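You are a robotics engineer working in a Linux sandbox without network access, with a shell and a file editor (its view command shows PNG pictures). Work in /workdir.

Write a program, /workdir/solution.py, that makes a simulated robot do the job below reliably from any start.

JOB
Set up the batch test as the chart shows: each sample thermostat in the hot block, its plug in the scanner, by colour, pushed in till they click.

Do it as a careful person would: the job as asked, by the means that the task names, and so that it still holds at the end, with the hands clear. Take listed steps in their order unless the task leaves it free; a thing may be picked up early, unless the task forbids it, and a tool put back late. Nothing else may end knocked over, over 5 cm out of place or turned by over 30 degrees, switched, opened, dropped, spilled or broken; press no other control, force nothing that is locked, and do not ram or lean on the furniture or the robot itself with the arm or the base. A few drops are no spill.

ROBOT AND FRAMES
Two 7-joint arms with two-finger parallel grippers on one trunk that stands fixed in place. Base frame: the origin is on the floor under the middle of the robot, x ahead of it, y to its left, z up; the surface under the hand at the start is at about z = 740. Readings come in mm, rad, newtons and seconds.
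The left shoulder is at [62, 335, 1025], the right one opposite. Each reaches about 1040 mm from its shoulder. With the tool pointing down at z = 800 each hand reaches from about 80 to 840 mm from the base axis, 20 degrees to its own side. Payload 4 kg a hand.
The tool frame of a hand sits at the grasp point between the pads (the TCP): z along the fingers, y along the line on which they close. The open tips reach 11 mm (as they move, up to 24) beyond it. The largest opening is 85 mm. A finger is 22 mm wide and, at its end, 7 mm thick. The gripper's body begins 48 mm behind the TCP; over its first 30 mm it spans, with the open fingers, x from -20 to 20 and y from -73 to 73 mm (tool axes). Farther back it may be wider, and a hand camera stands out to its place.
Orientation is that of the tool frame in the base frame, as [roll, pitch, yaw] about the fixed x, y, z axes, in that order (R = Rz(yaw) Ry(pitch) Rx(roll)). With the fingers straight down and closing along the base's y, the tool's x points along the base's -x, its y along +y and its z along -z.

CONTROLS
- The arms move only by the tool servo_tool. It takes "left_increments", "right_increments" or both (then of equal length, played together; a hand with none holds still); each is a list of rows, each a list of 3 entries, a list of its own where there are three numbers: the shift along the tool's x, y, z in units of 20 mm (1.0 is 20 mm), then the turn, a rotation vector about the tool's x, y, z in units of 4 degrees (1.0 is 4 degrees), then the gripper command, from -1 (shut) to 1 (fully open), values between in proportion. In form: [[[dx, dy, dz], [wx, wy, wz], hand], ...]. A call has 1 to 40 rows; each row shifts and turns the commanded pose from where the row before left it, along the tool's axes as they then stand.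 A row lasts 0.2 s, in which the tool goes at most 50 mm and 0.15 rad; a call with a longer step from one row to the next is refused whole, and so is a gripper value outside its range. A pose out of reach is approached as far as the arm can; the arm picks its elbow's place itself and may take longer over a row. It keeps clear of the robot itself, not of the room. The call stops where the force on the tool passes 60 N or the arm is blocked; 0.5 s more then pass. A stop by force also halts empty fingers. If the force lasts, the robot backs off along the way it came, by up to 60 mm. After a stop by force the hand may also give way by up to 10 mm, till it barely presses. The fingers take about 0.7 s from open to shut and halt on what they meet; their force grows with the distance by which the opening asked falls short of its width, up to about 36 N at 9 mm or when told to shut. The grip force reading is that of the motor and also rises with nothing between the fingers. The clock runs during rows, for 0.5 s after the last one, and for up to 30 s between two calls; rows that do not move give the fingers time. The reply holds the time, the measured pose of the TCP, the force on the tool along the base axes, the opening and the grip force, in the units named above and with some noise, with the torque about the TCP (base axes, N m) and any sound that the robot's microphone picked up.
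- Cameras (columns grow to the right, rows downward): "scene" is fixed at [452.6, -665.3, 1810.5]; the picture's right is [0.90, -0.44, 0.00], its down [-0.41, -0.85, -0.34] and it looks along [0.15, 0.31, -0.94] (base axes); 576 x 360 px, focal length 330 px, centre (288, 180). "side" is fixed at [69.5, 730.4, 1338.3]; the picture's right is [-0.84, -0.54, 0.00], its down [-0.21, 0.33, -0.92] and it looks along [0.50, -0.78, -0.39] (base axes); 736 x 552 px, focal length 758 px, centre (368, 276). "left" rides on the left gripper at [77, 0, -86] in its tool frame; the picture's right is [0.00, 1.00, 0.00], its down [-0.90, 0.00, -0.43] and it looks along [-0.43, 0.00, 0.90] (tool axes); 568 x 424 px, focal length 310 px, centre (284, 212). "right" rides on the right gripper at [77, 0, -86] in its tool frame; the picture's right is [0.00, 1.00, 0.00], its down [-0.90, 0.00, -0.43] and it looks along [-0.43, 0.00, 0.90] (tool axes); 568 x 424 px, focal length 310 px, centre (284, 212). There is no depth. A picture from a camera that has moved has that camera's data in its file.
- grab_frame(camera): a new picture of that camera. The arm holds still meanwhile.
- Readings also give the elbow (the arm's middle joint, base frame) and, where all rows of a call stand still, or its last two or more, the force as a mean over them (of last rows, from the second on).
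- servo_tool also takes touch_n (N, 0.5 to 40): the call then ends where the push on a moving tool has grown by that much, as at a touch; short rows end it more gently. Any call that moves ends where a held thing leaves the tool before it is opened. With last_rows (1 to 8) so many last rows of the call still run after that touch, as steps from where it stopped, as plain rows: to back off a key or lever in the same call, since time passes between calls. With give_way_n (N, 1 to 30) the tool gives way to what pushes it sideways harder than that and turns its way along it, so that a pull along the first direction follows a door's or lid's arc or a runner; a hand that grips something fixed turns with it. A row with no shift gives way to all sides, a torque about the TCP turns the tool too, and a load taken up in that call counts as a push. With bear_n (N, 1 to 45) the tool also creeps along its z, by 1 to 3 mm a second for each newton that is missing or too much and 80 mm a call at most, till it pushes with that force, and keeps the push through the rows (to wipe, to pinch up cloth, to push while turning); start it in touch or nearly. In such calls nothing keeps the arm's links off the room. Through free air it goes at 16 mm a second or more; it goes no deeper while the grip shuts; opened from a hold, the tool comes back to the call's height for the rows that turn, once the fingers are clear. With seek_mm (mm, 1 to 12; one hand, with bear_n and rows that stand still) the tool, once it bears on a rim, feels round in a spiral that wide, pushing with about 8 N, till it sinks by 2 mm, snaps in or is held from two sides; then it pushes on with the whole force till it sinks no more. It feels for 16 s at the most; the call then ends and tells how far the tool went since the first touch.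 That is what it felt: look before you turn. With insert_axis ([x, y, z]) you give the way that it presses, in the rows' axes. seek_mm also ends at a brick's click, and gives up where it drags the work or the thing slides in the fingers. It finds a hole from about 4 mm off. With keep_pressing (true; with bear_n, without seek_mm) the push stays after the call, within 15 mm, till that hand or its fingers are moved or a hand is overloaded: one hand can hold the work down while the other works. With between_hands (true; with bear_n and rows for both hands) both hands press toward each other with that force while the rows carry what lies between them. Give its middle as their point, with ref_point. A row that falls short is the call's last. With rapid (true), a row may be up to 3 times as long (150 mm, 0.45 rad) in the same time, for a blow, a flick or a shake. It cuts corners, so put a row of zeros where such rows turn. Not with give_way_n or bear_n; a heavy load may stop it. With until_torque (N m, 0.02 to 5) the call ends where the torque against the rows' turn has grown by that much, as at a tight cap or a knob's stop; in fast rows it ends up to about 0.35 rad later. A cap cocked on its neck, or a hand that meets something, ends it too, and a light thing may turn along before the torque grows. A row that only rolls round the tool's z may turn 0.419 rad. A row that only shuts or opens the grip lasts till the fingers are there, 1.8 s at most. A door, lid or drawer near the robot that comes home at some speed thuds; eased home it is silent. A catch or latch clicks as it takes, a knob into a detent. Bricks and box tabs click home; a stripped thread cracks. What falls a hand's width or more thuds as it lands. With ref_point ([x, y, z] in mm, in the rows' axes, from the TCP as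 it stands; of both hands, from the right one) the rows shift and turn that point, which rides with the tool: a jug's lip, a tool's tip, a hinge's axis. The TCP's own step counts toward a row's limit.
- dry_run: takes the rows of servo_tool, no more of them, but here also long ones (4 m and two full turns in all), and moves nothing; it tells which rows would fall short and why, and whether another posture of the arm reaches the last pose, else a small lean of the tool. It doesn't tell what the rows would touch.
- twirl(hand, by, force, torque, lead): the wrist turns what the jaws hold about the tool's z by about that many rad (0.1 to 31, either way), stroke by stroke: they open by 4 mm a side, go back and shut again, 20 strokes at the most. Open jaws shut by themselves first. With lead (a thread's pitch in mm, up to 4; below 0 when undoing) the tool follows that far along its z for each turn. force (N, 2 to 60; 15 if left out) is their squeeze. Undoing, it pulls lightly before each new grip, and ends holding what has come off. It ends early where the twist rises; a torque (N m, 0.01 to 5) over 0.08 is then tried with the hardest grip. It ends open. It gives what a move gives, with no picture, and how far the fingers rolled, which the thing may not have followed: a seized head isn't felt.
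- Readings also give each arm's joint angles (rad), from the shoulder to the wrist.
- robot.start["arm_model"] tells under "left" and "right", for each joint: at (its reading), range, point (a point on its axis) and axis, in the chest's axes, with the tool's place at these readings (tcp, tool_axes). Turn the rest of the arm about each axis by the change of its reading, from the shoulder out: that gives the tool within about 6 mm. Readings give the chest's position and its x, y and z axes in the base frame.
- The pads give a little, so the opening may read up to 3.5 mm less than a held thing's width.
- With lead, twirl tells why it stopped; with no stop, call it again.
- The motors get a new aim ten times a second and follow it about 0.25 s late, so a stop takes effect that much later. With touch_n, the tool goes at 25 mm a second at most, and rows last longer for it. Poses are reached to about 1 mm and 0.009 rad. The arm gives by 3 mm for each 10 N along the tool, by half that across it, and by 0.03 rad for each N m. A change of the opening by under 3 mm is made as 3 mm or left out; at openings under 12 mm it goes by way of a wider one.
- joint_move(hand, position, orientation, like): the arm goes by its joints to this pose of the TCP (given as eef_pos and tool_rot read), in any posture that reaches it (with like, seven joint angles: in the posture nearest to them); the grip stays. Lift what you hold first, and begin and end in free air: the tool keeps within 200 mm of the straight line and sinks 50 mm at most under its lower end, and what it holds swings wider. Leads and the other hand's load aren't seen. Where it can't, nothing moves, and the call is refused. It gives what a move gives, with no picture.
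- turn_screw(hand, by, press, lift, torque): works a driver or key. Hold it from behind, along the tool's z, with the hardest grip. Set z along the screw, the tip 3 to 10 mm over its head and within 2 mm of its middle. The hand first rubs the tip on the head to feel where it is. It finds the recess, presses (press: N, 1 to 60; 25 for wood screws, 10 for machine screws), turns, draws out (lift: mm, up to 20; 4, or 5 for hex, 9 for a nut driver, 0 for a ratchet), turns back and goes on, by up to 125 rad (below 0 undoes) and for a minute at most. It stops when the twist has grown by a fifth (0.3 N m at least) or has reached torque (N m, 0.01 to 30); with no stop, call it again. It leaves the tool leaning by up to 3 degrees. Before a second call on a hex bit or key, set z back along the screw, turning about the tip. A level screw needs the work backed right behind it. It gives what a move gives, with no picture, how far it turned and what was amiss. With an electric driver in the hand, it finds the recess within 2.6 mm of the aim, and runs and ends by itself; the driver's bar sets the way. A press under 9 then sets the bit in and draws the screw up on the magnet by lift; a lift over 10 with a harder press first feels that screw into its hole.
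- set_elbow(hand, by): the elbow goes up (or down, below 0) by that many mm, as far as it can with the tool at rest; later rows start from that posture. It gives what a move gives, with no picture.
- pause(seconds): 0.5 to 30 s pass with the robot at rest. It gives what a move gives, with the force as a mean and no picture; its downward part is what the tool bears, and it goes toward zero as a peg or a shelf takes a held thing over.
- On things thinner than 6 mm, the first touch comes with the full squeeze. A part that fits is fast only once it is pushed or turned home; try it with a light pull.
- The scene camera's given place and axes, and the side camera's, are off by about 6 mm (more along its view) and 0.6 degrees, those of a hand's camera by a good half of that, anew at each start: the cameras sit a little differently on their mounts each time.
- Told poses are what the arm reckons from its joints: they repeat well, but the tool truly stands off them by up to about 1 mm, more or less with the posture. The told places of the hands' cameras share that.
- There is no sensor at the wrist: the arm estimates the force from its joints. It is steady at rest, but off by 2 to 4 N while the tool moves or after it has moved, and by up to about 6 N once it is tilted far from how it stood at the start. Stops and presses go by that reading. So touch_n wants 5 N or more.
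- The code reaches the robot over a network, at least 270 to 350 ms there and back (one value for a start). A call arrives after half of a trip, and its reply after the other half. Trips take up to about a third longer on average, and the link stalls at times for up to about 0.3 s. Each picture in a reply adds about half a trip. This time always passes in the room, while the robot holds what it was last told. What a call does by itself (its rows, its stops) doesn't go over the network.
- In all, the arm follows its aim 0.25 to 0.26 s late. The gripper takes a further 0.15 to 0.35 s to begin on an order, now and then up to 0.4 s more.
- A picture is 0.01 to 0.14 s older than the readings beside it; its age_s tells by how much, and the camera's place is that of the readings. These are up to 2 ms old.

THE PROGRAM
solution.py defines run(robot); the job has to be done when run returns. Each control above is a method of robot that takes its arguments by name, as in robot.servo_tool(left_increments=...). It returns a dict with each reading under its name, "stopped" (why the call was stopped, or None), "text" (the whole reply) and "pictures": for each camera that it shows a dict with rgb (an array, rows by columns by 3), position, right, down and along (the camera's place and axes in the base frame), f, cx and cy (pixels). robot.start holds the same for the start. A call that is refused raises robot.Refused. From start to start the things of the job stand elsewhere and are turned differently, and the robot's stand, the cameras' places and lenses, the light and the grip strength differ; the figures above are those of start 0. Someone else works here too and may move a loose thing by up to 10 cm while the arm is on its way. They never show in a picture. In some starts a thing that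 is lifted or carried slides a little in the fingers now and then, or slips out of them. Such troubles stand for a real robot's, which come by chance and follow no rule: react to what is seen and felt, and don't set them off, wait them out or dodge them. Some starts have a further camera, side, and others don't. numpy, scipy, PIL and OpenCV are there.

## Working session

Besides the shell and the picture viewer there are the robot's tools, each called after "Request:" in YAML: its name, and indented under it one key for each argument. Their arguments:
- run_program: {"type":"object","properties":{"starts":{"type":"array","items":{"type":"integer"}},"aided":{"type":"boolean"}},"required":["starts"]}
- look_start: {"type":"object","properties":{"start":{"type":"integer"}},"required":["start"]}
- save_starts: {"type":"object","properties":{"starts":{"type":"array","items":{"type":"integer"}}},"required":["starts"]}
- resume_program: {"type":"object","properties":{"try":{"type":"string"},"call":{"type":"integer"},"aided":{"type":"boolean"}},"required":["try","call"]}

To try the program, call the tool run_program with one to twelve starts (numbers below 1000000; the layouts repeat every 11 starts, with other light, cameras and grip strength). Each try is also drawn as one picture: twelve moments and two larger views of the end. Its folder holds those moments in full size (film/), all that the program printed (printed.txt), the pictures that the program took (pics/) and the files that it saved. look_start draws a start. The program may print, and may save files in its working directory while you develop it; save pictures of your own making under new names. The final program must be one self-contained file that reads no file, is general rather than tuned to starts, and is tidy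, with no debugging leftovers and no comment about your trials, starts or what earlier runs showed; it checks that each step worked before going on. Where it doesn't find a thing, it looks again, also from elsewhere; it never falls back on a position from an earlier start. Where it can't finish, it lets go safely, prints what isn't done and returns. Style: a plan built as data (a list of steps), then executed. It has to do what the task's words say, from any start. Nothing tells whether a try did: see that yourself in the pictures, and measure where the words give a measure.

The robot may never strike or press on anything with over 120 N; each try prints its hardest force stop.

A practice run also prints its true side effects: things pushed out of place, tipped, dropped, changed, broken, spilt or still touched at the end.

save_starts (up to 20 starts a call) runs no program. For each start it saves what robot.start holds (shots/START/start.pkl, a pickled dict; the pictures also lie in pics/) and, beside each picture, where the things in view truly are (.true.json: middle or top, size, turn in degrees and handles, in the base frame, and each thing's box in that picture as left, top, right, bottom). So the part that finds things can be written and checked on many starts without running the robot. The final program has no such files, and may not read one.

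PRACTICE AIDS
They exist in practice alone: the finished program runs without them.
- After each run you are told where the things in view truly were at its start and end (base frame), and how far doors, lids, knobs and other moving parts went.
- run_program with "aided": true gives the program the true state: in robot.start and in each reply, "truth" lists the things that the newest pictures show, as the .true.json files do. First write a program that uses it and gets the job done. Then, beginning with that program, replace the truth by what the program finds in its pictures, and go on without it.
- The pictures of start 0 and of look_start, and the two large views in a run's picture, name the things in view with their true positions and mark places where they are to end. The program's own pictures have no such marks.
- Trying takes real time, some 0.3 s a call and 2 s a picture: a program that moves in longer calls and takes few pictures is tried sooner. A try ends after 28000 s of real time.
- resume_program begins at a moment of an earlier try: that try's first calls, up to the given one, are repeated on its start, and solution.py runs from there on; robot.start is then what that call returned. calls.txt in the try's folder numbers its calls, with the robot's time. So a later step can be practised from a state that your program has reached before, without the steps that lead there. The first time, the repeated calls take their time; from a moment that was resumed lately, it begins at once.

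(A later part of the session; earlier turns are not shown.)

```bash
cd /workdir && ls && cat build.sh && wc -l src/*.py dev_tail.py && cat src/p0_head.py src/p1_vision.py
```

```text
base.py
build.sh
cal0.pkl
dev_tail.py
geo.py
lib.py
mont.py
pics
runs
shots
solution.py
src
start0
t1.py
t10.py
t2.py
t3.py
t4.py
t5.py
t6.py
t7.py
t8.py
t9.py
v
view.py
#!/bin/sh
cd /workdir && cat src/p*.py > lib.py
if [ "$1" = final ]; then cp lib.py solution.py; else cat lib.py dev_tail.py > solution.py; fi
  143 src/p0_head.py
  232 src/p1_vision.py
  164 src/p2_ends.py
  120 src/p3_arm.py
  226 src/p4_bench.py
  246 src/p5_job.py
   60 dev_tail.py
 1191 total
"""Batch test set-up: six sample thermostats into the hot block, their plugs into the scanner.

The job is a list of steps (see make_plan) that run() works through.  Lengths are in mm,
angles in rad.  A frame is a 4 x 4 matrix.  Three kinds of frame are used:
  panel  origin on the bench under the middle of a box's front, x into the box, z up
  end    origin in the middle of the front of a thermostat's or plug's body, x along its nose
  tool   the robot's own tool frame
"""
import itertools
from collections import namedtuple

import cv2
import numpy as np
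from scipy import ndimage
from scipy.optimize import least_squares, minimize
from scipy.spatial.transform import Rotation

# ----------------------------------------------------------------------------- the equipment

COLOURS = ("red", "orange", "yellow", "green", "blue", "white")    # channels 1 to 6 of the chart
KINDS = ("thermostat", "plug")
HANDS = ("left", "right")

Box = namedtuple("Box", "name pitch half_width depth")
BOXES = {"thermostat": Box("hot block", 42.0, 130.0, 112.0),
         "plug": Box("scanner", 38.0, 118.0, 110.0)}
BOX_HEIGHT = 90.0
BOX_SPACING = 280.0        # the scanner stands about this far to the right of the hot block
SOCKET_HEIGHT = 45.0
LABEL_HEIGHT = 71.5
BENCH_HEIGHT = 740.0       # first guess; the calibration measures it
BENCH_FRONT = -230.0       # the bench's edges in the hot block's panel frame
BENCH_RIGHT = -680.0
CORD_SPAN = 410.0          # ends farther apart than this pull at each other

Shape = namedtuple("Shape", "length width height nose")
SHAPES = {"thermostat": Shape(22.0, 18.0, 10.0, 12.0), "plug": Shape(24.0, 13.0, 11.0, 10.0)}

# Chromaticity of each paint after dividing the picture by the bench's colour.
TINTS = {"red": (0.32, -0.165, -0.155), "orange": (0.28, -0.07, -0.21), "yellow": (0.2, 0.025, -0.225),
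         "green": (-0.075, 0.1, -0.025), "blue": (-0.14, -0.08, 0.22), "grey": (0.02, -0.04, 0.02)}


# ----------------------------------------------------------------------------- geometry

def rot(axis, angle):
    """Rotation matrix about the x (0), y (1) or z (2) axis."""
    c, s = np.cos(angle), np.sin(angle)
    i, j = (axis + 1) % 3, (axis + 2) % 3
    matrix = np.eye(3)
    matrix[i, i], matrix[i, j], matrix[j, i], matrix[j, j] = c, -s, s, c
    return matrix


def frame(position=(0, 0, 0), rotation=np.eye(3)):
    matrix = np.eye(4)
    matrix[:3, :3], matrix[:3, 3] = rotation, position
    return matrix


def level_frame(x, y, z, yaw):
    return frame((x, y, z), rot(2, yaw))


def inverse(pose):
    return frame(-pose[:3, :3].T @ pose[:3, 3], pose[:3, :3].T)


def apply(pose, points):
    return np.asarray(points, float) @ pose[:3, :3].T + pose[:3, 3]


def shifted(pose, offset):
    """The pose moved by an offset along the base axes."""
    return frame(pose[:3, 3] + offset, pose[:3, :3])


def yaw_of(pose):
    return np.arctan2(pose[1, 0], pose[0, 0])


def wrap(angle):
    return (angle + np.pi) % (2 * np.pi) - np.pi


def turn_between(a, b):
    """Rotation vector from pose a to pose b, in a's axes."""
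    return Rotation.from_matrix(a[:3, :3].T @ b[:3, :3]).as_rotvec()


def blend(a, b, share):
    turn = Rotation.from_rotvec(turn_between(a, b) * share).as_matrix()
    return frame(a[:3, 3] + (b[:3, 3] - a[:3, 3]) * share, a[:3, :3] @ turn)


def corners(xs, ys, zs):
    return np.array(list(itertools.product(xs, ys, zs)), float)


def hand_down(yaw, tilt):
    """Fingers down and swung by tilt toward yaw, with the camera on that side, above them."""
    return rot(2, yaw) @ rot(1, -tilt) @ np.diag([1.0, -1.0, -1.0])


def socket_frame(panel, kind, colour):
    """Where an end's frame lies once it is home."""
    return panel @ frame((0, (2.5 - COLOURS.index(colour)) * BOXES[kind].pitch, SOCKET_HEIGHT))


# ----------------------------------------------------------------------------- the gripper's shape

CAMERA_MOUNT = np.array([77.0, 0.0, -86.0])
CAMERA_LOOK = np.array([-0.43, 0.0, 0.903])


def tip_reach(opening):
    """How far the finger tips stand beyond the TCP."""
    return np.sqrt(57.5 ** 2 - (opening / 2 - 5.7) ** 2) - 33.0


def finger_parts(opening):
    """Both fingers as convex parts; each is two rectangles (half width, y from, y to, z)."""
    gap, tip = opening / 2, tip_reach(opening)
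    knuckle = 66.0 + (opening - 30.0) * 0.06
    parts = [((11, gap, gap + 7.5, tip), (11, gap, gap + 7.5, tip - 38)),
             ((8, gap + 6, gap + 12, tip - 2), (8, gap + 6, gap + 16, tip - 36)),
             ((13.5, gap + 1, gap + 20, tip - 37), (13.5, gap + 1, gap + 33, tip - 54)),
             ((19.5, gap + 1, gap + 15, tip - 42), (19.5, 6, 22, -78)),
             ((11, gap + 18, gap + 33, tip - 54), (11, knuckle - 16, knuckle, -72))]
    return [np.vstack([corners((-x, x), (side * y0, side * y1), (z,)) for x, y0, y1, z in part])
            for part in parts for side in (1, -1)]


def hand_points(opening):
    """Points along the edges of the fingers, the gripper's body, the cameras and the wrist."""
    parts = finger_parts(opening) + [corners((-38, 38), (-38, 38), (-78, -150)),
                                     corners((40, 102), (-20, 20), (-68, -125)),
                                     corners((-48, 95), (-48, 48), (-135, -200)),
                                     corners((-48, 48), (-48, 48), (-200, -340))]
    a, b = np.triu_indices(8, 1)
    return np.vstack([part[a] + (part[b] - part[a]) * share for part in parts for share in np.linspace(0, 1, 5)])


# ----------------------------------------------------------------------------- pictures

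class Picture:
    """A camera picture with its place; pictures of a hand camera also keep the hand's state."""

    def __init__(self, data, tool=None, opening=None):
        self.rgb = np.asarray(data["rgb"])[..., :3].astype(np.float32)
        u, _, vt = np.linalg.svd(np.column_stack([data["right"], data["down"], data["along"]]))
        self.told = frame(data["position"], u @ vt)
        self.pose = self.told
        self.focal, self.centre = float(data["f"]), np.array([data["cx"], data["cy"]]) - 0.5
        self.tool, self.opening = tool, opening
        self.size = np.array(self.rgb.shape[1::-1])

    def correct(self, mount_error):
        """Allow for the camera's mounting error (shift in mm, then turn in mrad)."""
        self.pose = self.told @ frame(mount_error[:3], Rotation.from_rotvec(mount_error[3:] / 1000).as_matrix())
        return self

    def project(self, points):
        local = (np.asarray(points, float) - self.pose[:3, 3]) @ self.pose[:3, :3]
        return self.centre + self.focal * local[..., :2] / np.maximum(local[..., 2:], 5.0)

    def on_level(self, pixels, z):
        """Where the rays through these pixels meet the height z."""
        flat = (np.asarray(pixels, float) - self.centre) / self.focal
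        rays = flat @ self.pose[:3, :2].T + self.pose[:3, 2]
        return self.pose[:3, 3] + rays * (z - self.pose[2, 3]) / np.minimum(rays[..., 2:], -0.05)

    def inside(self, pixels, margin=0):
        return np.all((pixels >= margin) & (pixels <= self.size - 1 - margin), axis=-1)

    def silhouette(self, parts, grow=0):
        """Mask of the pixels that convex parts, given in the base frame, cover."""
        mask = np.zeros(self.rgb.shape[:2], np.uint8)
        for part in parts:
            a, b = np.triu_indices(len(part), 1)
            points = np.vstack([part[a] + (part[b] - part[a]) * s for s in np.linspace(0, 1, 9)])
            points = points[(points - self.pose[:3, 3]) @ self.pose[:3, 2] > 10]
            if len(points) > 2:
                cv2.fillConvexPoly(mask, cv2.convexHull(self.project(points).round().astype(np.int32)), 1)
        return cv2.dilate(mask, np.ones((2 * grow + 1, 2 * grow + 1), np.uint8)) > 0

    def finger_mask(self, grow=3):
        if self.tool is None:
            return np.zeros(self.rgb.shape[:2], bool)
        return self.silhouette([apply(self.tool, part) for part in finger_parts(self.opening)], grow)


def sample(image, pixels):
    """Bilinear values of an image at an array of (column, row) places; 0 outside of it."""
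    flat = pixels.reshape(-1, pixels.shape[-2], 2).astype(np.float32)
    return cv2.remap(image, flat, None, cv2.INTER_LINEAR).reshape(pixels.shape[:-1] + image.shape[2:])


def ramp(values, low, high):
    return np.clip((values - low) / (high - low), 0, 1)


def surface_maps(picture):
    """How much each pixel looks like each paint or material, from 0 to 1."""
    rgb = cv2.GaussianBlur(picture.rgb, (0, 0), 0.7) + 3.0
    red, green, blue = rgb[::3, ::3].reshape(-1, 3).T
    greenish = (green > 1.08 * red) & (green > 1.03 * blue) & (green < 1.7 * red) & (green > 45)
    pixels = rgb[::3, ::3].reshape(-1, 3)[greenish]
    if len(pixels) < 200:
        pixels = np.array([[110.0, 137.0, 113.0]])
    bench = np.median(pixels[pixels[:, 1] >= np.percentile(pixels[:, 1], 55)], axis=0)
    ratio = rgb / bench
    tint = ratio / ratio.sum(2, keepdims=True) - 1 / 3
    brightness = ratio.mean(2)

    plain = ((np.linalg.norm(tint, axis=2) < 0.022) & (brightness > 0.55) & (brightness < 1.3)).astype(np.float32)
    small = cv2.GaussianBlur(np.dstack([plain, plain * brightness])[::4, ::4].astype(np.float32), (0, 0), 7)
    light = brightness / cv2.resize((small[..., 1] + 0.01) / (small[..., 0] + 0.01), tuple(picture.size))

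    maps = {}
    for colour in COLOURS[:5]:
        paint = np.array(TINTS[colour])
        share = tint @ paint / (paint @ paint)
        stray = np.linalg.norm(tint - share[..., None] * paint, axis=2)
        maps[colour] = ramp(share, 0.25, 0.65) * ramp(stray - 0.035 * np.clip(share, 0, 1.5), 0.045, 0.015)
        maps[colour] *= ramp(light, 0.18, 0.3)
    grey = np.array(TINTS["grey"])
    colourless = ramp(np.linalg.norm(tint - grey, axis=2), 0.1, 0.06)
    greyness = ramp(tint @ grey / (grey @ grey), 0.25, 0.65) * colourless
    maps["metal"] = np.maximum(greyness * ramp(light, 0.3, 0.45), colourless * ramp(light, 1.2, 1.4))
    maps["white"] = colourless * ramp(light + 0.35 * greyness, 1.15, 1.5)
    maps["black"] = ramp(light, 0.62, 0.38) * ramp(np.linalg.norm(tint - grey, axis=2), 0.2, 0.12)
    maps["brown"] = ramp(light, 0.95, 0.7) * ramp(tint[..., 0], 0.03, 0.07)
    maps["brass"] = ramp(tint[..., 0] - tint[..., 2], 0.08, 0.2) * ramp(tint[..., 1], -0.08, -0.04)
    maps["dark"] = ramp(light, 0.85, 0.55)
    maps["bench"] = ramp(np.linalg.norm(tint, axis=2), 0.04, 0.02)
    return {name: values.astype(np.float32) for name, values in maps.items()}


def blobs(mask, least):
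    count, _, stats, centres = cv2.connectedComponentsWithStats(mask.astype(np.uint8))
    return centres[1:count][stats[1:count, cv2.CC_STAT_AREA] >= least]


# ----------------------------------------------------------------------------- finding the boxes

def both_panels(hot_block):
    return {"thermostat": hot_block, "plug": hot_block @ frame((0, -BOX_SPACING, 0))}


def station_marks():
    """Telltale spots of the two boxes in the hot block's panel frame, by what they look like."""
    marks = {colour: [] for colour in COLOURS[:5]}
    for kind, panel in both_panels(np.eye(4)).items():
        for colour in marks:
            y = socket_frame(panel, kind, colour)[1, 3]
            marks[colour] += [(11, y + dy, BOX_HEIGHT) for dy in (-7, 0, 7)] + [(0, y + 9, LABEL_HEIGHT)]
    marks["yellow"] += [(36, y, BOX_HEIGHT) for y in (-30, 0, 30)]
    marks["metal"] = [(36, y, BOX_HEIGHT) for y in (-110, -75, 75, 110)]
    marks["dark"] = [(72, -BOX_SPACING + y, BOX_HEIGHT) for y in (-70, 70)]
    marks["bench"] = [(-70, y, 0) for y in (80, -30, -140, -250, -360)] + [(40, 215, 0), (40, -490, 0)]
    return {name: np.array(points, float) for name, points in marks.items()}


def guess_station(pictures):
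    """Rough places of the hot block's panel as (score, frame), best first, from its colour labels."""
    marks, all_maps = station_marks(), [surface_maps(picture) for picture in pictures]
    guesses = []
    for picture, maps in zip(pictures, all_maps):
        spots = {i: picture.on_level(blobs(maps[COLOURS[i]] > 0.5, 4), BENCH_HEIGHT + BOX_HEIGHT)[:, :2]
                 for i in range(5)}
        for (i, j), kind in itertools.product(itertools.combinations(range(5), 2), KINDS):
            pitch = BOXES[kind].pitch
            for a, b in itertools.product(spots[i], spots[j]):
                if j - i > 1 and abs(np.hypot(*(a - b)) / (pitch * (j - i)) - 1) < 0.12:
                    yaw = np.arctan2(*(a - b)[::-1]) - np.pi / 2
                    y = (2.5 - (i + j) / 2) * pitch - (kind == "plug") * BOX_SPACING
                    guesses.append(level_frame(*(a + b) / 2, BENCH_HEIGHT, yaw) @ frame((-11, -y, 0)))
    guesses = [guess for guess in guesses if 350 < np.hypot(*guess[:2, 3]) < 1100 and guess[:3, 0] @ guess[:3, 3] > 0]
    if not guesses:
        return []
    poses, scores = np.array(guesses), np.zeros(len(guesses))
    for picture, maps in zip(pictures, all_maps):
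        for name, points in marks.items():
            world = np.einsum("gij,pj->gpi", poses[:, :3, :3], points) + poses[:, None, :3, 3]
            evidence = cv2.dilate(maps[name], np.ones((3, 3), np.uint8))
            scores += sample(evidence, picture.project(world)).sum(1) * (0.3 if name == "bench" else 1.0)
    best = []
    for k in np.argsort(-scores):
        if all(np.linalg.norm(poses[k, :3, 3] - other[:3, 3]) > 60 for _, other in best):
            best.append((scores[k], poses[k]))
    return best[:4]


def panel_patch(picture, centre, half_width, half_height, scale):
    """The picture as seen square to a panel, round a frame that lies in it."""
    right, down = np.meshgrid(np.arange(-half_width * scale, half_width * scale + 1) / scale,
                              np.arange(-half_height * scale, half_height * scale + 1) / scale)
    points = apply(centre, np.dstack([np.zeros_like(right), -right, -down]))
    return sample(picture.rgb, picture.project(points))


def find_mark(picture, centre, mark, search):
    """The pixel at the middle of a label or an empty socket expected near a frame, or None."""
    scale = 3
    half_width, half_height = {"label": (17, 14), "top label": (17, 10), "thermostat": (12, 7), "plug": (7, 7)}[mark]
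    patch = panel_patch(picture, centre, half_width + search, half_height + search, scale)
    x, y = np.abs(np.meshgrid(np.arange(-half_width * scale, half_width * scale + 1) / scale,
                              np.arange(-half_height * scale, half_height * scale + 1) / scale))
    if mark not in KINDS:
        outside = np.maximum(x - half_width, y - half_height) + 3.2
        patch = cv2.GaussianBlur(patch, (0, 0), 1)
        edges = (cv2.Sobel(patch, -1, 1, 0) ** 2 + cv2.Sobel(patch, -1, 0, 1) ** 2).sum(2) ** 0.25
        match = cv2.matchTemplate(edges, np.exp(-outside ** 2 / 1.3).astype(np.float32), cv2.TM_CCOEFF_NORMED,
                                  mask=(outside > -2).astype(np.float32))
    else:
        outside = np.maximum(x - 8.7, y - 4.0) if mark == "thermostat" else np.hypot(x, y) - 3.3
        match = cv2.matchTemplate(patch.mean(2), ramp(outside, -0.4, 0.4).astype(np.float32), cv2.TM_CCOEFF_NORMED)
    match = np.nan_to_num(match, posinf=0, neginf=0)
    row, column = np.unravel_index(match.argmax(), match.shape)
    at_border = min(row, column) == 0 or max(row, column) == len(match) - 1
    if at_border or match[row, column] < (0.85 if mark in KINDS else 0.68):
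        return None
    offsets = []
    for index, (a, b, c) in ((column, match[row, column - 1:column + 2]), (row, match[row - 1:row + 2, column])):
        offsets.append((index + 0.5 * (a - c) / min(a - 2 * b + c, -1e-9)) / scale - search)
    return picture.project(apply(centre, (0, -offsets[0], -offsets[1])))


def find_marks(picture, panel, kind, search):
    """The labels and empty sockets of one box in a picture, as (points in the panel, pixels)."""
    points, pixels, hidden = [], [], picture.finger_mask(grow=12)
    marks = {kind: np.eye(4), "label": frame((0.4, 0, LABEL_HEIGHT - SOCKET_HEIGHT)),
             "top label": frame((11, 0, BOX_HEIGHT - SOCKET_HEIGHT), rot(1, np.pi / 2))}
    for colour, mark in itertools.product(COLOURS, marks):
        local = socket_frame(np.eye(4), kind, colour) @ marks[mark]
        centre = panel @ local
        sight, expected = centre[:3, 3] - picture.pose[:3, 3], picture.project(centre[:3, 3])
        distance = np.linalg.norm(sight)
        if distance > 450 or sight @ centre[:3, 0] < 0.4 * distance or not picture.inside(expected, 20):
            continue
        pixel = None if hidden[int(expected[1]), int(expected[0])] else find_mark(picture, centre, mark, search)
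        if pixel is not None:
            points.append(local[:3, 3])
            pixels.append(pixel)
    return np.reshape(points, (-1, 3)), np.reshape(pixels, (-1, 2))


def adjust_station(views, panels, mounts, search):
    """Fit the panels' places and the cameras' mounting errors to pictures given as (hand, picture).

    Returns the new panels, the new errors, the marks found on each box and the misfit in pixels."""
    seen = [(hand, picture, kind) + find_marks(picture.correct(mounts[hand]), panels[kind], kind, search)
            for hand, picture in views for kind in KINDS]
    seen = [entry for entry in seen if len(entry[3]) >= 3]
    counts = {kind: sum(len(entry[3]) for entry in seen if entry[2] == kind) for kind in KINDS}
    if not seen:
        return panels, mounts, counts, np.inf

    def unpack(x):
        hot_block = panels["thermostat"] @ level_frame(*x[:3], x[3] / 200)
        scanner = both_panels(hot_block)["plug"] @ level_frame(x[4], x[5], 0, x[6] / 200)
        return {"thermostat": hot_block, "plug": scanner}, {"left": x[7:13], "right": x[13:19]}

    def misfit(x):
        new_panels, new_mounts = unpack(x)
        errors = [(picture.correct(new_mounts[hand]).project(apply(new_panels[kind], points)) - pixels).ravel()
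                  for hand, picture, kind, points, pixels in seen]
        height = (new_panels["plug"][2, 3] - BENCH_HEIGHT) / 0.5
        return np.concatenate([x[7:] / np.tile([4, 4, 4, 8, 8, 8], 2), x[4:7] / 20, [height]] + errors)

    fit = least_squares(misfit, np.concatenate([np.zeros(7), mounts["left"], mounts["right"]]), loss="soft_l1")
    return (*unpack(fit.x), counts, float(np.median(np.abs(misfit(fit.x)[16:]))))
```

```bash
cd /workdir && cat src/p2_ends.py
```

```text
# ----------------------------------------------------------------------------- finding the ends of the leads

End = namedtuple("End", "colour kind pose score")


def block_surface(xs, half_width, half_height, step, faces="tlr"):
    """Points with outward normals on faces of a block: top, left, right, back, front."""
    def spread(low, high):
        count = max(1, round((high - low) / step))
        return low + (np.arange(count) + 0.5) * (high - low) / count

    x, y, z = spread(*xs), spread(-half_width, half_width), spread(-half_height, half_height)
    layout = {"t": (corners(x, y, [half_height]), (0, 0, 1)), "l": (corners(x, [half_width], z), (0, 1, 0)),
              "r": (corners(x, [-half_width], z), (0, -1, 0)), "b": (corners([xs[0]], y, z), (-1, 0, 0)),
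              "f": (corners([xs[1]], y, z), (1, 0, 0))}
    return np.vstack([np.hstack([layout[f][0], np.tile(layout[f][1], (len(layout[f][0]), 1))]) for f in faces])


def rod_surface(xs, radius, step):
    """Points with outward normals round a rod on the x axis."""
    x = np.arange(xs[0] + step / 2, xs[1], step)
    return np.array([(at, radius * np.sin(a), radius * np.cos(a), 0, np.sin(a), np.cos(a))
                     for at in x for a in np.radians((-90, -45, 0, 45, 90))])


def surround(xs, half_width, half_height, step):
    """Points just outside the two long sides of a block; those count that face the camera."""
    x, y = np.arange(xs[0] + step / 2, xs[1], step), half_width + 2.5
    return np.array([(at, side * y, -facing * half_height, 0, facing * side, 0.15)
                     for at in x for side in (1, -1) for facing in (1, -1)])


def end_model(kind, step):
    """An end's look as a list of (surface, weight, points with normals); "paint" is its colour."""
    if kind == "plug":
        body = block_surface((-24, 0), 6.5, 5.5, step, "tlrbf")
        body = body[(body[:, 3] == 0) | (np.hypot(body[:, 1], body[:, 2]) > 4)]
        return [("paint", 0.48, body), ("black", 0.17, rod_surface((-31, -24.5), 2.4, step)),
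                ("cord", 0.1, rod_surface((-42, -32), 0.8, step)), ("metal", 0.05, rod_surface((2, 9), 1.6, step)),
                ("clear", 0.2, surround((-24, 0), 6.5, 5.5, step))]
    case = block_surface((-8.3, 0), 8.8, 4.8, step)
    on_plate = (case[:, 5] > 0) & (np.abs(case[:, 1]) < 5.5) & (np.abs(case[:, 0] + 3.2) < 2.5)
    case = np.vstack([case[~on_plate], block_surface((0, 12), 8, 3.5, step, "tlrf")])
    return [("paint", 0.34, block_surface((-16.8, -8.3), 9, 5, step)), ("metal", 0.2, case),
            ("brass", 0.08, block_surface((-4.8, -1.6), 4.5, 5, step, "t")),
            ("brown", 0.05, block_surface((-22, -20.3), 7.5, 4, step, "tb")),
            ("white", 0.08, rod_surface((-30, -23), 2.0, step)), ("cord", 0.1, rod_surface((-41, -31), 0.8, step)),
            ("clear", 0.15, surround((-20, 10), 9, 5, step))]


COARSE_MODELS = {kind: end_model(kind, 3.5) for kind in KINDS}
FINE_MODELS = {kind: end_model(kind, 1.2) for kind in KINDS}


def box_corners(panel, kind, grow=0.0):
    box = BOXES[kind]
    return apply(panel, corners((-grow, box.depth + grow), (-box.half_width - grow, box.half_width + grow),
                                (0, BOX_HEIGHT + grow)))


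def end_corners(pose, kind):
    shape = SHAPES[kind]
    return apply(pose, corners((-shape.length, shape.nose), (-shape.width / 2, shape.width / 2),
                               (-shape.height / 2, shape.height / 2)))


PLAN_CELL = 1.5
PLAN = np.dstack(np.meshgrid(np.arange(BENCH_FRONT - 40, 330, PLAN_CELL), np.arange(BENCH_RIGHT - 40, 560, PLAN_CELL), [0.0]))


class Scene:
    """What one picture shows of the bench top; the boxes and the fingers count as unknown."""

    def __init__(self, picture, panels, plugged=()):
        self.picture, self.panels = picture, panels
        self.level = panels["plug"][2, 3]
        self.maps = surface_maps(picture)
        solids = [box_corners(panels[kind], kind, 1.0) for kind in KINDS]
        solids += [end_corners(socket_frame(panels[kind], kind, colour), kind) for colour, kind in plugged]
        self.hidden = picture.finger_mask() | picture.silhouette(solids, 1)
        self.cache = {}

    def evidence(self, surface, colour):
        """A map from -1 (not that surface) over 0 (unknown) to 1 (that surface)."""
        key = (surface, colour if surface in ("paint", "cord", "clear") else None)
        if key not in self.cache:
            paint = self.maps[colour]
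            if surface == "cord":
                values = cv2.dilate(paint, np.ones((3, 3), np.uint8))
            elif surface == "clear":
                values = 1 - np.maximum(paint, self.maps["white"])
            else:
                values = paint if surface == "paint" else self.maps[surface]
            self.cache[key] = np.where(self.hidden, 0, 2 * values - 1).astype(np.float32)
        return self.cache[key]

    def likeness(self, model, colour, poses):
        """How well an end at each of these poses explains the picture, 1 at best."""
        total = np.zeros(len(poses))
        turns, places = poses[:, :3, :3], poses[:, None, :3, 3]
        sight = self.picture.pose[:3, 3] - poses[:, :3, 3]
        sight = np.einsum("gi,gij->gj", sight / np.linalg.norm(sight, axis=1, keepdims=True), turns)
        for surface, weight, points in model:
            facing = np.maximum(sight @ points[:, 3:].T, 0) + 1e-6
            pixels = self.picture.project(points[:, :3] @ turns.transpose(0, 2, 1) + places)
            total += weight * (sample(self.evidence(surface, colour), pixels) * facing).sum(1) / facing.sum(1)
        return total

    def fit_end(self, colour, kind, spot):
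        """The best pose of an end whose painted part lies about at a spot."""
        z = self.level + SHAPES[kind].height / 2
        reach = (-8, -4, 0, 4, 8) if colour == "white" else (-3, 0, 3)
        tries = np.array([level_frame(*spot, z, yaw) for yaw in np.radians(np.arange(0, 360, 10))])
        tries = (tries[:, None] @ np.array([frame((12 + x, y, 0)) for x in reach for y in (-2, 0, 2)])).reshape(-1, 4, 4)
        scores = self.likeness(COARSE_MODELS[kind], colour, tries)
        if scores.max() < 0.25:
            return End(colour, kind, tries[0], 0.0)
        middle = tries[scores.argmax()] @ frame((-12, 0, 0))

        def pose(x):
            return middle @ level_frame(x[0], x[1], 0, x[2] / 15) @ frame((12, 0, 0))

        fit = minimize(lambda x: -self.likeness(FINE_MODELS[kind], colour, pose(x)[None])[0], np.zeros(3),
                       method="Nelder-Mead", options={"initial_simplex": np.vstack([np.zeros(3), 1.5 * np.eye(3)]),
                                                      "xatol": 0.1, "fatol": 0.002})
        return End(colour, kind, pose(fit.x), -fit.fun)

    def from_above(self, values, height):
        """A map of the picture laid out on the plan of the bench; 0 where it is hidden or far off."""
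        if height not in self.cache:
            points = apply(self.panels["thermostat"], PLAN + (0, 0, height))
            near = np.linalg.norm(points - self.picture.pose[:3, 3], axis=2) < 1.6 * self.picture.focal
            self.cache[height] = np.where(near[..., None], self.picture.project(points), -9)
        return sample((values * ~self.hidden).astype(np.float32), self.cache[height])

    def cords(self, ends):
        """Which cells of the plan are in view, and which of them have a cord on them."""
        free = ~self.picture.silhouette([end_corners(end.pose, end.kind) for end in ends], 3)
        paint = np.max([self.maps[colour] for colour in COLOURS], axis=0)
        return self.from_above(np.ones_like(paint), 2.0) > 0.9, self.from_above(paint * free, 2.0) > 0.4

    def painted_spots(self, colour):
        """Places on the bench where the colour covers more than a cord's width."""
        paint = cv2.GaussianBlur(self.from_above(self.maps[colour], 9.0), (0, 0), 3.5 / PLAN_CELL)
        peaks = (paint > 0.45) & (paint >= cv2.dilate(paint, np.ones((9, 9), np.uint8)))
        labels, count = ndimage.label(peaks)
        spots = [tuple(np.round(spot).astype(int)) for spot in ndimage.center_of_mass(peaks, labels, range(1, count + 1))]
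        wide = cv2.blur(paint, (45, 45))
        spots = sorted((spot for spot in spots if wide[spot] < 0.45), key=lambda spot: wide[spot] - paint[spot])
        return [apply(self.panels["thermostat"], PLAN[spot])[:2] for spot in spots[:14]]

    def find_ends(self):
        """Every loose end in the picture, best first."""
        found = [self.fit_end(colour, kind, spot) for colour in COLOURS for spot in self.painted_spots(colour)
                 for kind in KINDS]
        ends = []
        for end in sorted(found, key=lambda end: -end.score):
            middle = apply(end.pose, (-8, 0, 0))
            if end.score > 0.42 and not any(other[:2] == end[:2] or np.linalg.norm(apply(other.pose, (-8, 0, 0)) - middle) < 12
                                            for other in ends):
                ends.append(end)
        return ends
```

```bash
cd /workdir && cat src/p3_arm.py src/p4_bench.py
```

```text
# ----------------------------------------------------------------------------- the arms

SHOULDERS = {"left": np.array([60.0, 330.0, 1025.0]), "right": np.array([60.0, -330.0, 1025.0])}
UPPER_ARM, FOREARM, WRIST_TO_TCP = 420.8, 314.4, 309.5
JOINT_SIGNS = {"left": np.array([-1, 1, 1, 1, 1, 1, 1]), "right": np.array([1, 1, -1, 1, -1, 1, -1])}
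JOINT_LIMITS = np.array([3.05, 2.2, 3.05, 2.53, 3.05, 2.04, 3.05])
FULL_OPENING = 85.0


def postures(hand, pose):
    """The postures that reach a pose with the elbow high and room to spare, as (strain, joint angles)."""
    reach = pose[:3, 3] - WRIST_TO_TCP * pose[:3, 2] - SHOULDERS[hand]
    distance = np.linalg.norm(reach)
    if not 280 < distance < UPPER_ARM + FOREARM - 9 or np.hypot(*reach[:2]) < 180:
        return
    toward = reach / distance
    side = np.array([-toward[1], toward[0], 0]) / np.hypot(*toward[:2])
    along = (UPPER_ARM ** 2 - FOREARM ** 2 + distance ** 2) / (2 * distance)
    for swivel in (0, 0.3, -0.3, 0.6, -0.6, 0.9, -0.9):
        outward = np.cross(toward, side) * np.cos(swivel) + side * np.sin(swivel)
        upper = along * toward + np.sqrt(UPPER_ARM ** 2 - along ** 2) * outward
        turned, angles = np.eye(3), []
        for link in (upper / UPPER_ARM, (reach - upper) / FOREARM, pose[:3, 2]):
            x, y, z = turned.T @ link
            angles += [np.arctan2(y, x), np.arctan2(np.hypot(x, y), z)]
            turned = turned @ rot(2, angles[-2]) @ rot(1, angles[-1])
        angles = np.append(angles, np.arctan2(*(turned.T @ -pose[:3, 0])[1::-1]))
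        for joints in (angles, wrap(angles * [1, 1, 1, 1, 1, -1, 1] + [0, 0, 0, 0, np.pi, 0, np.pi])):
            if np.all(np.abs(joints) < JOINT_LIMITS - 0.1):
                yield 2 * swivel ** 2 + joints[4] ** 2 + 0.3 * joints[6] ** 2, JOINT_SIGNS[hand] * joints


def between(poses, step, turn):
    """The way from the first pose through the others, in steps no longer than given."""
    way = []
    for a, b in zip(poses, poses[1:]):
        count = max(np.linalg.norm(b[:3, 3] - a[:3, 3]) / step, np.linalg.norm(turn_between(a, b)) / turn, 1)
        way += [blend(a, b, share) for share in np.linspace(0, 1, int(np.ceil(count)) + 1)[1:]]
    return way


def in_reach(hand, poses):
    """Whether the hand reaches these poses and the way between them."""
    return (all(any(postures(hand, pose)) for pose in poses)
            and all(any(postures(hand, pose)) for pose in between(poses, 120, 0.6)))


class Trouble(Exception):
    """A step did not work out; the text tells what was seen or felt."""


class Arm:
    """One arm: its latest readings, the pose it was last told, and its moves."""

    def __init__(self, robot, hand):
        self.robot, self.hand = robot, hand
        self.grip, self.clicked = 1.0, False
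        self.read(robot.start)
        self.aim = self.pose

    def read(self, reply):
        hand = self.hand
        if f"{hand}_eef_pos" in reply:
            self.pose = frame(reply[f"{hand}_eef_pos"], Rotation.from_euler("xyz", reply[f"{hand}_tool_rot"]).as_matrix())
            self.force, self.opening = np.array(reply[f"{hand}_wrist_force"]), reply[f"{hand}_opening"]
        self.clicked |= any(word in str(reply.get("heard")) for word in ("snap", "click"))
        return reply

    def rows(self, way):
        return [[(a[:3, :3].T @ (b[:3, 3] - a[:3, 3]) / 20).tolist(), (np.degrees(turn_between(a, b)) / 4).tolist(), self.grip]
                for a, b in zip([self.aim] + way, way)]

    def move(self, *poses, step=45.0, turn=0.14, loaded=False, **options):
        """Go through the poses.  Returns why the arm stopped short, or None."""
        way = between([self.aim, *poses], step, turn)
        for first in range(0, len(way), 40):
            part = way[first:first + 40]
            reply = self.read(self.robot.servo_tool(**{f"{self.hand}_increments": self.rows(part)}, **options))
            if reply["stopped"]:
                self.aim = self.pose
                return reply["stopped"]
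            self.aim = part[-1]
        if not loaded:
            miss = np.linalg.norm(self.pose[:3, 3] - self.aim[:3, 3]) + 100 * np.linalg.norm(turn_between(self.pose, self.aim))
            self.aim = blend(self.aim, self.pose, 1.0 if miss > 6 else 0.3)
            if miss > 20:
                return "the hand fell short"
        return None

    def can_follow(self, poses):
        """Ask the robot whether the hand could go through these poses."""
        reply = self.robot.dry_run(**{f"{self.hand}_increments": self.rows(between([self.aim, *poses], 400, 1.0))})
        return "every row is in reach" in reply["text"]

    def swing_to(self, pose):
        """Go to a pose by the joints, into the posture with the elbow high."""
        _, like = min(postures(self.hand, pose), key=lambda entry: entry[0], default=(0, np.zeros(7)))
        try:
            reply = self.read(self.robot.joint_move(
                hand=self.hand, position=pose[:3, 3].tolist(), like=like.tolist(),
                orientation=Rotation.from_matrix(pose[:3, :3]).as_euler("xyz").tolist()))
        except self.robot.Refused as refusal:
            raise Trouble(f"the {self.hand} arm cannot get there: {refusal}") from refusal
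        self.aim = self.pose
        if reply["stopped"]:
            raise Trouble(f"the {self.hand} arm {reply['stopped']}")

    def ask_opening(self, opening):
        """Set the opening for the moves to come."""
        self.grip = float(np.clip(2 * opening / FULL_OPENING - 1, -1, 1))

    def set_opening(self, opening):
        self.ask_opening(opening)
        self.move(self.aim, loaded=True)

    def picture(self):
        reply = self.read(self.robot.grab_frame(camera=self.hand))
        return Picture(reply["pictures"][self.hand], self.pose, self.opening)


# ----------------------------------------------------------------------------- what is known of the bench

HOVER = 70.0               # height of the last look above a grasp
CARRY_HEIGHT = 62.0
APPROACH_GAP = 7.0         # between a nose and the panel before it is pushed in

Move = namedtuple("Move", "hand end tool opening route home")


def other_kind(kind):
    return KINDS[1 - KINDS.index(kind)]


def block_distance(points, low, high):
    """Distance of each point from a block that lies along the axes."""
    return np.linalg.norm(np.maximum(np.maximum(np.subtract(low, points), np.subtract(points, high)), 0), axis=-1)


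def end_outline(kind):
    """Points on the body, nose and boot of an end."""
    shape = SHAPES[kind]
    body = corners(np.linspace(-shape.length, 0, 6), np.linspace(-0.5, 0.5, 4) * shape.width, np.array([-0.3, 0.5]) * shape.height)
    nose = corners((shape.nose / 2, shape.nose), np.array([-1, 0, 1]) * (8 if kind == "thermostat" else 2), (2,))
    return np.vstack([body, nose, corners((-shape.length - 4, -shape.length - 8), (-2, 2), (2,))])


OUTLINES = {kind: end_outline(kind) for kind in KINDS}


def grip_on(pose, kind, swing, tilt, back):
    """The tool's pose for an end: turned by swing from its nose, and farther back than it need be by back."""
    shape, heading = SHAPES[kind], yaw_of(pose) + swing
    ahead = np.array([np.cos(heading), np.sin(heading), 0])
    if swing == 0:
        tips = pose[:3, 3] - (3 + back + 11 * np.cos(tilt)) * ahead
    else:
        tips = apply(pose, (-shape.length / 2 - back, 0, 0)) + 11 * np.sin(tilt) * np.cos(tilt) * ahead
    rotation = hand_down(heading, tilt)
    tips[2] = pose[2, 3] - shape.height / 2 + 0.8 + 11 * np.sin(tilt)
    return frame(tips - tip_reach(shape.width) * rotation[:, 2], rotation)


def carried(move, poses):
    """The tool's poses that bring the end it holds to these poses."""
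    hold = inverse(move.end.pose) @ move.tool
    return [pose @ hold for pose in poses]


class Bench:
    """Where the boxes, the loose ends and the cords were last seen, and the moves that follow from it."""

    def __init__(self, hot_block):
        self.panels = both_panels(hot_block)
        self.ends, self.plugged = {}, set()
        self.cords = np.zeros(PLAN.shape[:2], bool)

    def place(self, x, y, z, yaw=0.0):
        """A level frame given in the hot block's panel frame."""
        return self.panels["thermostat"] @ level_frame(x, y, z, yaw)

    def spot(self, pose):
        """A frame's x, y, z and yaw in the hot block's panel frame."""
        local = inverse(self.panels["thermostat"]) @ pose
        return (*local[:3, 3], yaw_of(local))

    def socket(self, colour, kind):
        return socket_frame(self.panels[kind], kind, colour)

    def note(self, picture):
        """Take in a picture; returns the loose ends that it shows, by colour and kind."""
        scene = Scene(picture, self.panels, self.plugged)
        found = {end[:2]: end for end in scene.find_ends() if end[:2] not in self.plugged}
        for name, end in list(self.ends.items()):
            pixels = picture.project(end_corners(end.pose, end.kind))
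            near = np.linalg.norm(end.pose[:3, 3] - picture.pose[:3, 3]) < picture.focal
            if near and picture.inside(pixels, 10).all() and sample(scene.hidden.astype(np.float32), pixels).max() == 0:
                del self.ends[name]
        self.ends.update(found)
        seen, cords = scene.cords(found.values())
        self.cords[seen] = cords[seen]
        return found

    def room(self, points):
        """How far the nearest of these points is from a box, the chart or an end that is plugged in."""
        least = np.inf
        for kind, box in BOXES.items():
            local = apply(inverse(self.panels[kind]), points)
            least = min(least, block_distance(local, (0, -box.half_width, 0), (box.depth, box.half_width, BOX_HEIGHT)).min())
        for colour, kind in self.plugged:
            local, shape = apply(inverse(self.socket(colour, kind)), points), SHAPES[kind]
            least = min(least, block_distance(local, (-shape.length - 8, -shape.width / 2, -50), (0, shape.width / 2, 6)).min())
        local = apply(inverse(self.panels["thermostat"]), points)
        local[:, 0] -= 0.45 * np.maximum(local[:, 2] - 100, 0)
        return min(least, block_distance(local, (150, -375, 0), (500, 95, 380)).min())

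    def things_near(self, pose, radius, but):
        """Points on the cords, and on the loose ends other than the named one, round a place."""
        cords = apply(self.panels["thermostat"], PLAN[self.cords] + (0, 0, 3))
        ends = [apply(end.pose, OUTLINES[end.kind]) for name, end in self.ends.items() if name != but]
        return [points[np.linalg.norm(points[:, :2] - pose[:2, 3], axis=1) < radius]
                for points in (cords, np.vstack(ends + [np.zeros((0, 3))]))]

    @staticmethod
    def clutter(things, tool, opening, kind):
        """How much of these things the fingers would meet as they come down and shut."""
        counts = []
        for points in things:
            x, y, z = np.abs(apply(inverse(tool), points).T * [[1], [1], [1]])
            depth = tip_reach(opening) - apply(inverse(tool), points)[:, 2]
            counts.append(np.sum((x < 12.5) & (y > SHAPES[kind].width / 2 - 2) & (depth > -2.5)
                                 & (y < opening / 2 + 11 + 0.4 * depth)))
        return counts[0] + 6 * counts[1]

    def grips(self, end, swings, tilts):
        """Ways to take an end that keep the hand off the boxes, as (cost, clutter, tool, opening), best first."""
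        things, options = self.things_near(end.pose, 70, end[:2]), []
        for swing, tilt, back, gap in itertools.product(swings, tilts, (0, 4), (7, 4)):
            tool = grip_on(end.pose, end.kind, np.radians(swing), np.radians(tilt), back)
            opening = 2 * (np.abs(apply(inverse(tool) @ end.pose, OUTLINES[end.kind])[:, 1]).max() + gap)
            if (back == 0 or tilt <= 25) and self.room(apply(tool, hand_points(opening))) > 4:
                clutter = self.clutter(things, tool, opening, end.kind)
                cost = abs(tilt - 20) / 5 + min(abs(swing), 200 - abs(swing)) / 8 + back + (7 - gap) / 2 + clutter
                options.append((cost, clutter, tool, opening))
        return sorted(options, key=lambda option: option[0])

    def route_home(self, end, lane):
        """The way of an end from the bench, along a lane in front of the boxes, to before its socket."""
        x, y, _, yaw = self.spot(end.pose)
        socket = self.socket(*end[:2])
        socket_y = self.spot(socket)[1]
        outward = 20 * np.sign(y + BOX_SPACING / 2) * (x > -30 and abs(y + BOX_SPACING / 2) > 270)
        route = [self.place(x, y, CARRY_HEIGHT, yaw)]
        if x > -60 or abs(y - socket_y) > 150:
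            route += [self.place(lane if abs(y - socket_y) > 150 else -70, y + outward, CARRY_HEIGHT, yaw)]
        route += [self.place(lane if abs(y - socket_y) > 150 else -70, socket_y, CARRY_HEIGHT)]
        return route + [socket @ frame((-SHAPES[end.kind].nose - APPROACH_GAP, 0, 0))]

    def trails_freely(self, end, route):
        """Whether the lead's other end, drawn along by the cord, keeps away from the boxes."""
        other = self.ends.get((end.colour, other_kind(end.kind)))
        if other is None:
            return True
        place = start = apply(other.pose, (-10, 0, 0))
        for pose in between([end.pose] + route, 15, 1.0):
            pull = (pose[:3, 3] - place) * (1, 1, 0)
            length = np.linalg.norm(pull)
            place = place + pull * max(0, 1 - CORD_SPAN / length)
            if length > CORD_SPAN - 40 and self.room(place + np.linspace(0, 0.5, 12)[:, None] * pull) < 5:
                return False
        return np.linalg.norm(place - start) < 15 or self.room(place[None]) > min(65, self.room(start[None]))

    def moves_home(self, end, hands):
        """Ways to carry an end straight to its socket, as (clutter, move), best first."""
        routes = [self.route_home(end, lane) for lane in (-130, -180, -75)]
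        beyond = self.socket(*end[:2]) @ frame((12, 0, 0))
        grips = self.grips(end, (0,), (15, 20, 25, 30, 35, 40, 45))
        for choice in ([route for route in routes if self.trails_freely(end, route)], routes):
            for (_, clutter, tool, opening), hand, route in itertools.product(grips, hands, choice):
                move = Move(hand, end, tool, opening, route, True)
                if in_reach(hand, [shifted(tool, (0, 0, HOVER)), tool] + carried(move, route + [beyond])):
                    yield clutter, move

    def free_places(self, end, hands):
        """Places in front of the boxes from which an end could be carried home, best first."""
        x, y, _, yaw = self.spot(end.pose)
        name, side = (end.colour, other_kind(end.kind)), 1 if end.kind == "thermostat" else -1
        other = self.socket(*name) if name in self.plugged else self.ends.get(name, end).pose
        things, options = self.things_near(end.pose, 600, end[:2]), []
        yaws = {yaw, *(np.clip(yaw, -limit, limit) for limit in (1.6, 0.8, 0.0))}
        for new_x, new_y, new_yaw in itertools.product((-80, -100, -120, -140, -160), y + np.arange(-240, 241, 20), yaws):
            pose = self.place(new_x, new_y, SHAPES[end.kind].height / 2, new_yaw)
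            crossing = max(0, 50 - side * (new_y - self.spot(other)[1])) * (name in self.ends)
            stretch = max(0, np.linalg.norm(pose[:3, 3] - other[:3, 3]) - CORD_SPAN + 20)
            middle = apply(pose, (-12, 0, 0))
            crowd = [np.sum(np.maximum(0, 1 - np.linalg.norm(points - middle, axis=1) / 45)) for points in things]
            if BENCH_RIGHT + 80 < new_y < 400 and np.hypot(new_x - x, new_y - y) + 60 * abs(new_yaw - yaw) > 30:
                options.append((np.hypot(new_x - x, new_y - y) + 60 * abs(new_yaw - yaw) + abs(new_x + 115)
                                + 3 * crossing + 2 * stretch + 3 * crowd[0] + 20 * crowd[1], pose))
        for _, pose in sorted(options, key=lambda option: option[0])[:150]:
            if any(self.moves_home(end._replace(pose=pose), hands)):
                yield pose

    def moves_aside(self, end, hands):
        """Ways to shift an end to a better place, as (clutter, move), best first."""
        places = list(itertools.islice(self.free_places(end, hands), 4))
        swings = (0, 20, -20, 40, -40, 60, -60, 180, 160, -160, 140, -140, 120, -120)
        for _, clutter, tool, opening in self.grips(end, swings, (0, 15, 25, 35, 45, 55)):
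            for hand, place in itertools.product(hands, places):
                x, y, _, yaw = self.spot(end.pose)
                route = [shifted(end.pose, (0, 0, 25)), self.place(min(x, -70), y, 30, yaw),
                         shifted(place, (0, 0, 25)), shifted(place, (0, 0, 1.5))]
                move = Move(hand, end, tool, opening, route, False)
                way = [shifted(tool, (0, 0, HOVER)), tool] + carried(move, route)
                if in_reach(hand, way) and all(self.room(apply(pose, hand_points(opening))) > 2
                                               for pose in between(way, 40, 0.4)):
                    yield clutter, move

    def next_move(self, name, hands):
        """The move that gets the named end, or first its lead's other end, nearer to being plugged in."""
        end, other = self.ends[name], self.ends.get((name[0], other_kind(name[1])))
        clutter, move = next(self.moves_home(end, hands), (np.inf, None))
        if move is None or clutter > 3:
            less, aside = next(self.moves_aside(end, hands), (np.inf, None))
            return aside if less < clutter - 3 else move
        if not self.trails_freely(end, move.route):
            return next(self.moves_aside(other, hands), (0, move))[1]
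        return move

    def awkwardness(self, name):
        """How ill it suits to plug in the named end next."""
        if name not in self.ends:
            return 0.0 if (name[0], other_kind(name[1])) in self.plugged else 900.0
        end, partner = self.ends[name], (name[0], other_kind(name[1]))
        x, y, _, _ = self.spot(end.pose)
        socket_y = self.spot(self.socket(*name))[1]
        cost = np.hypot(x + 200, y + BOX_SPACING / 2) * (partner not in self.plugged)
        if partner in self.ends:
            side = 1 if end.kind == "thermostat" else -1
            slack = CORD_SPAN - side * (socket_y - self.spot(self.ends[partner].pose)[1])
            cost += np.clip(slack, 0, 200) + 2000 * (slack > CORD_SPAN - 60)
        for other_name, other in self.ends.items():
            other_x, other_y, _, _ = self.spot(other.pose @ frame((-10, 0, 0)))
            cost += 300 * (other_name != name and -110 < other_x < 0 and abs(other_y - socket_y) < 50)
        return cost + 20 * min(15, min((option[1] for option in self.grips(end, (0,), (20, 35))), default=5))
```

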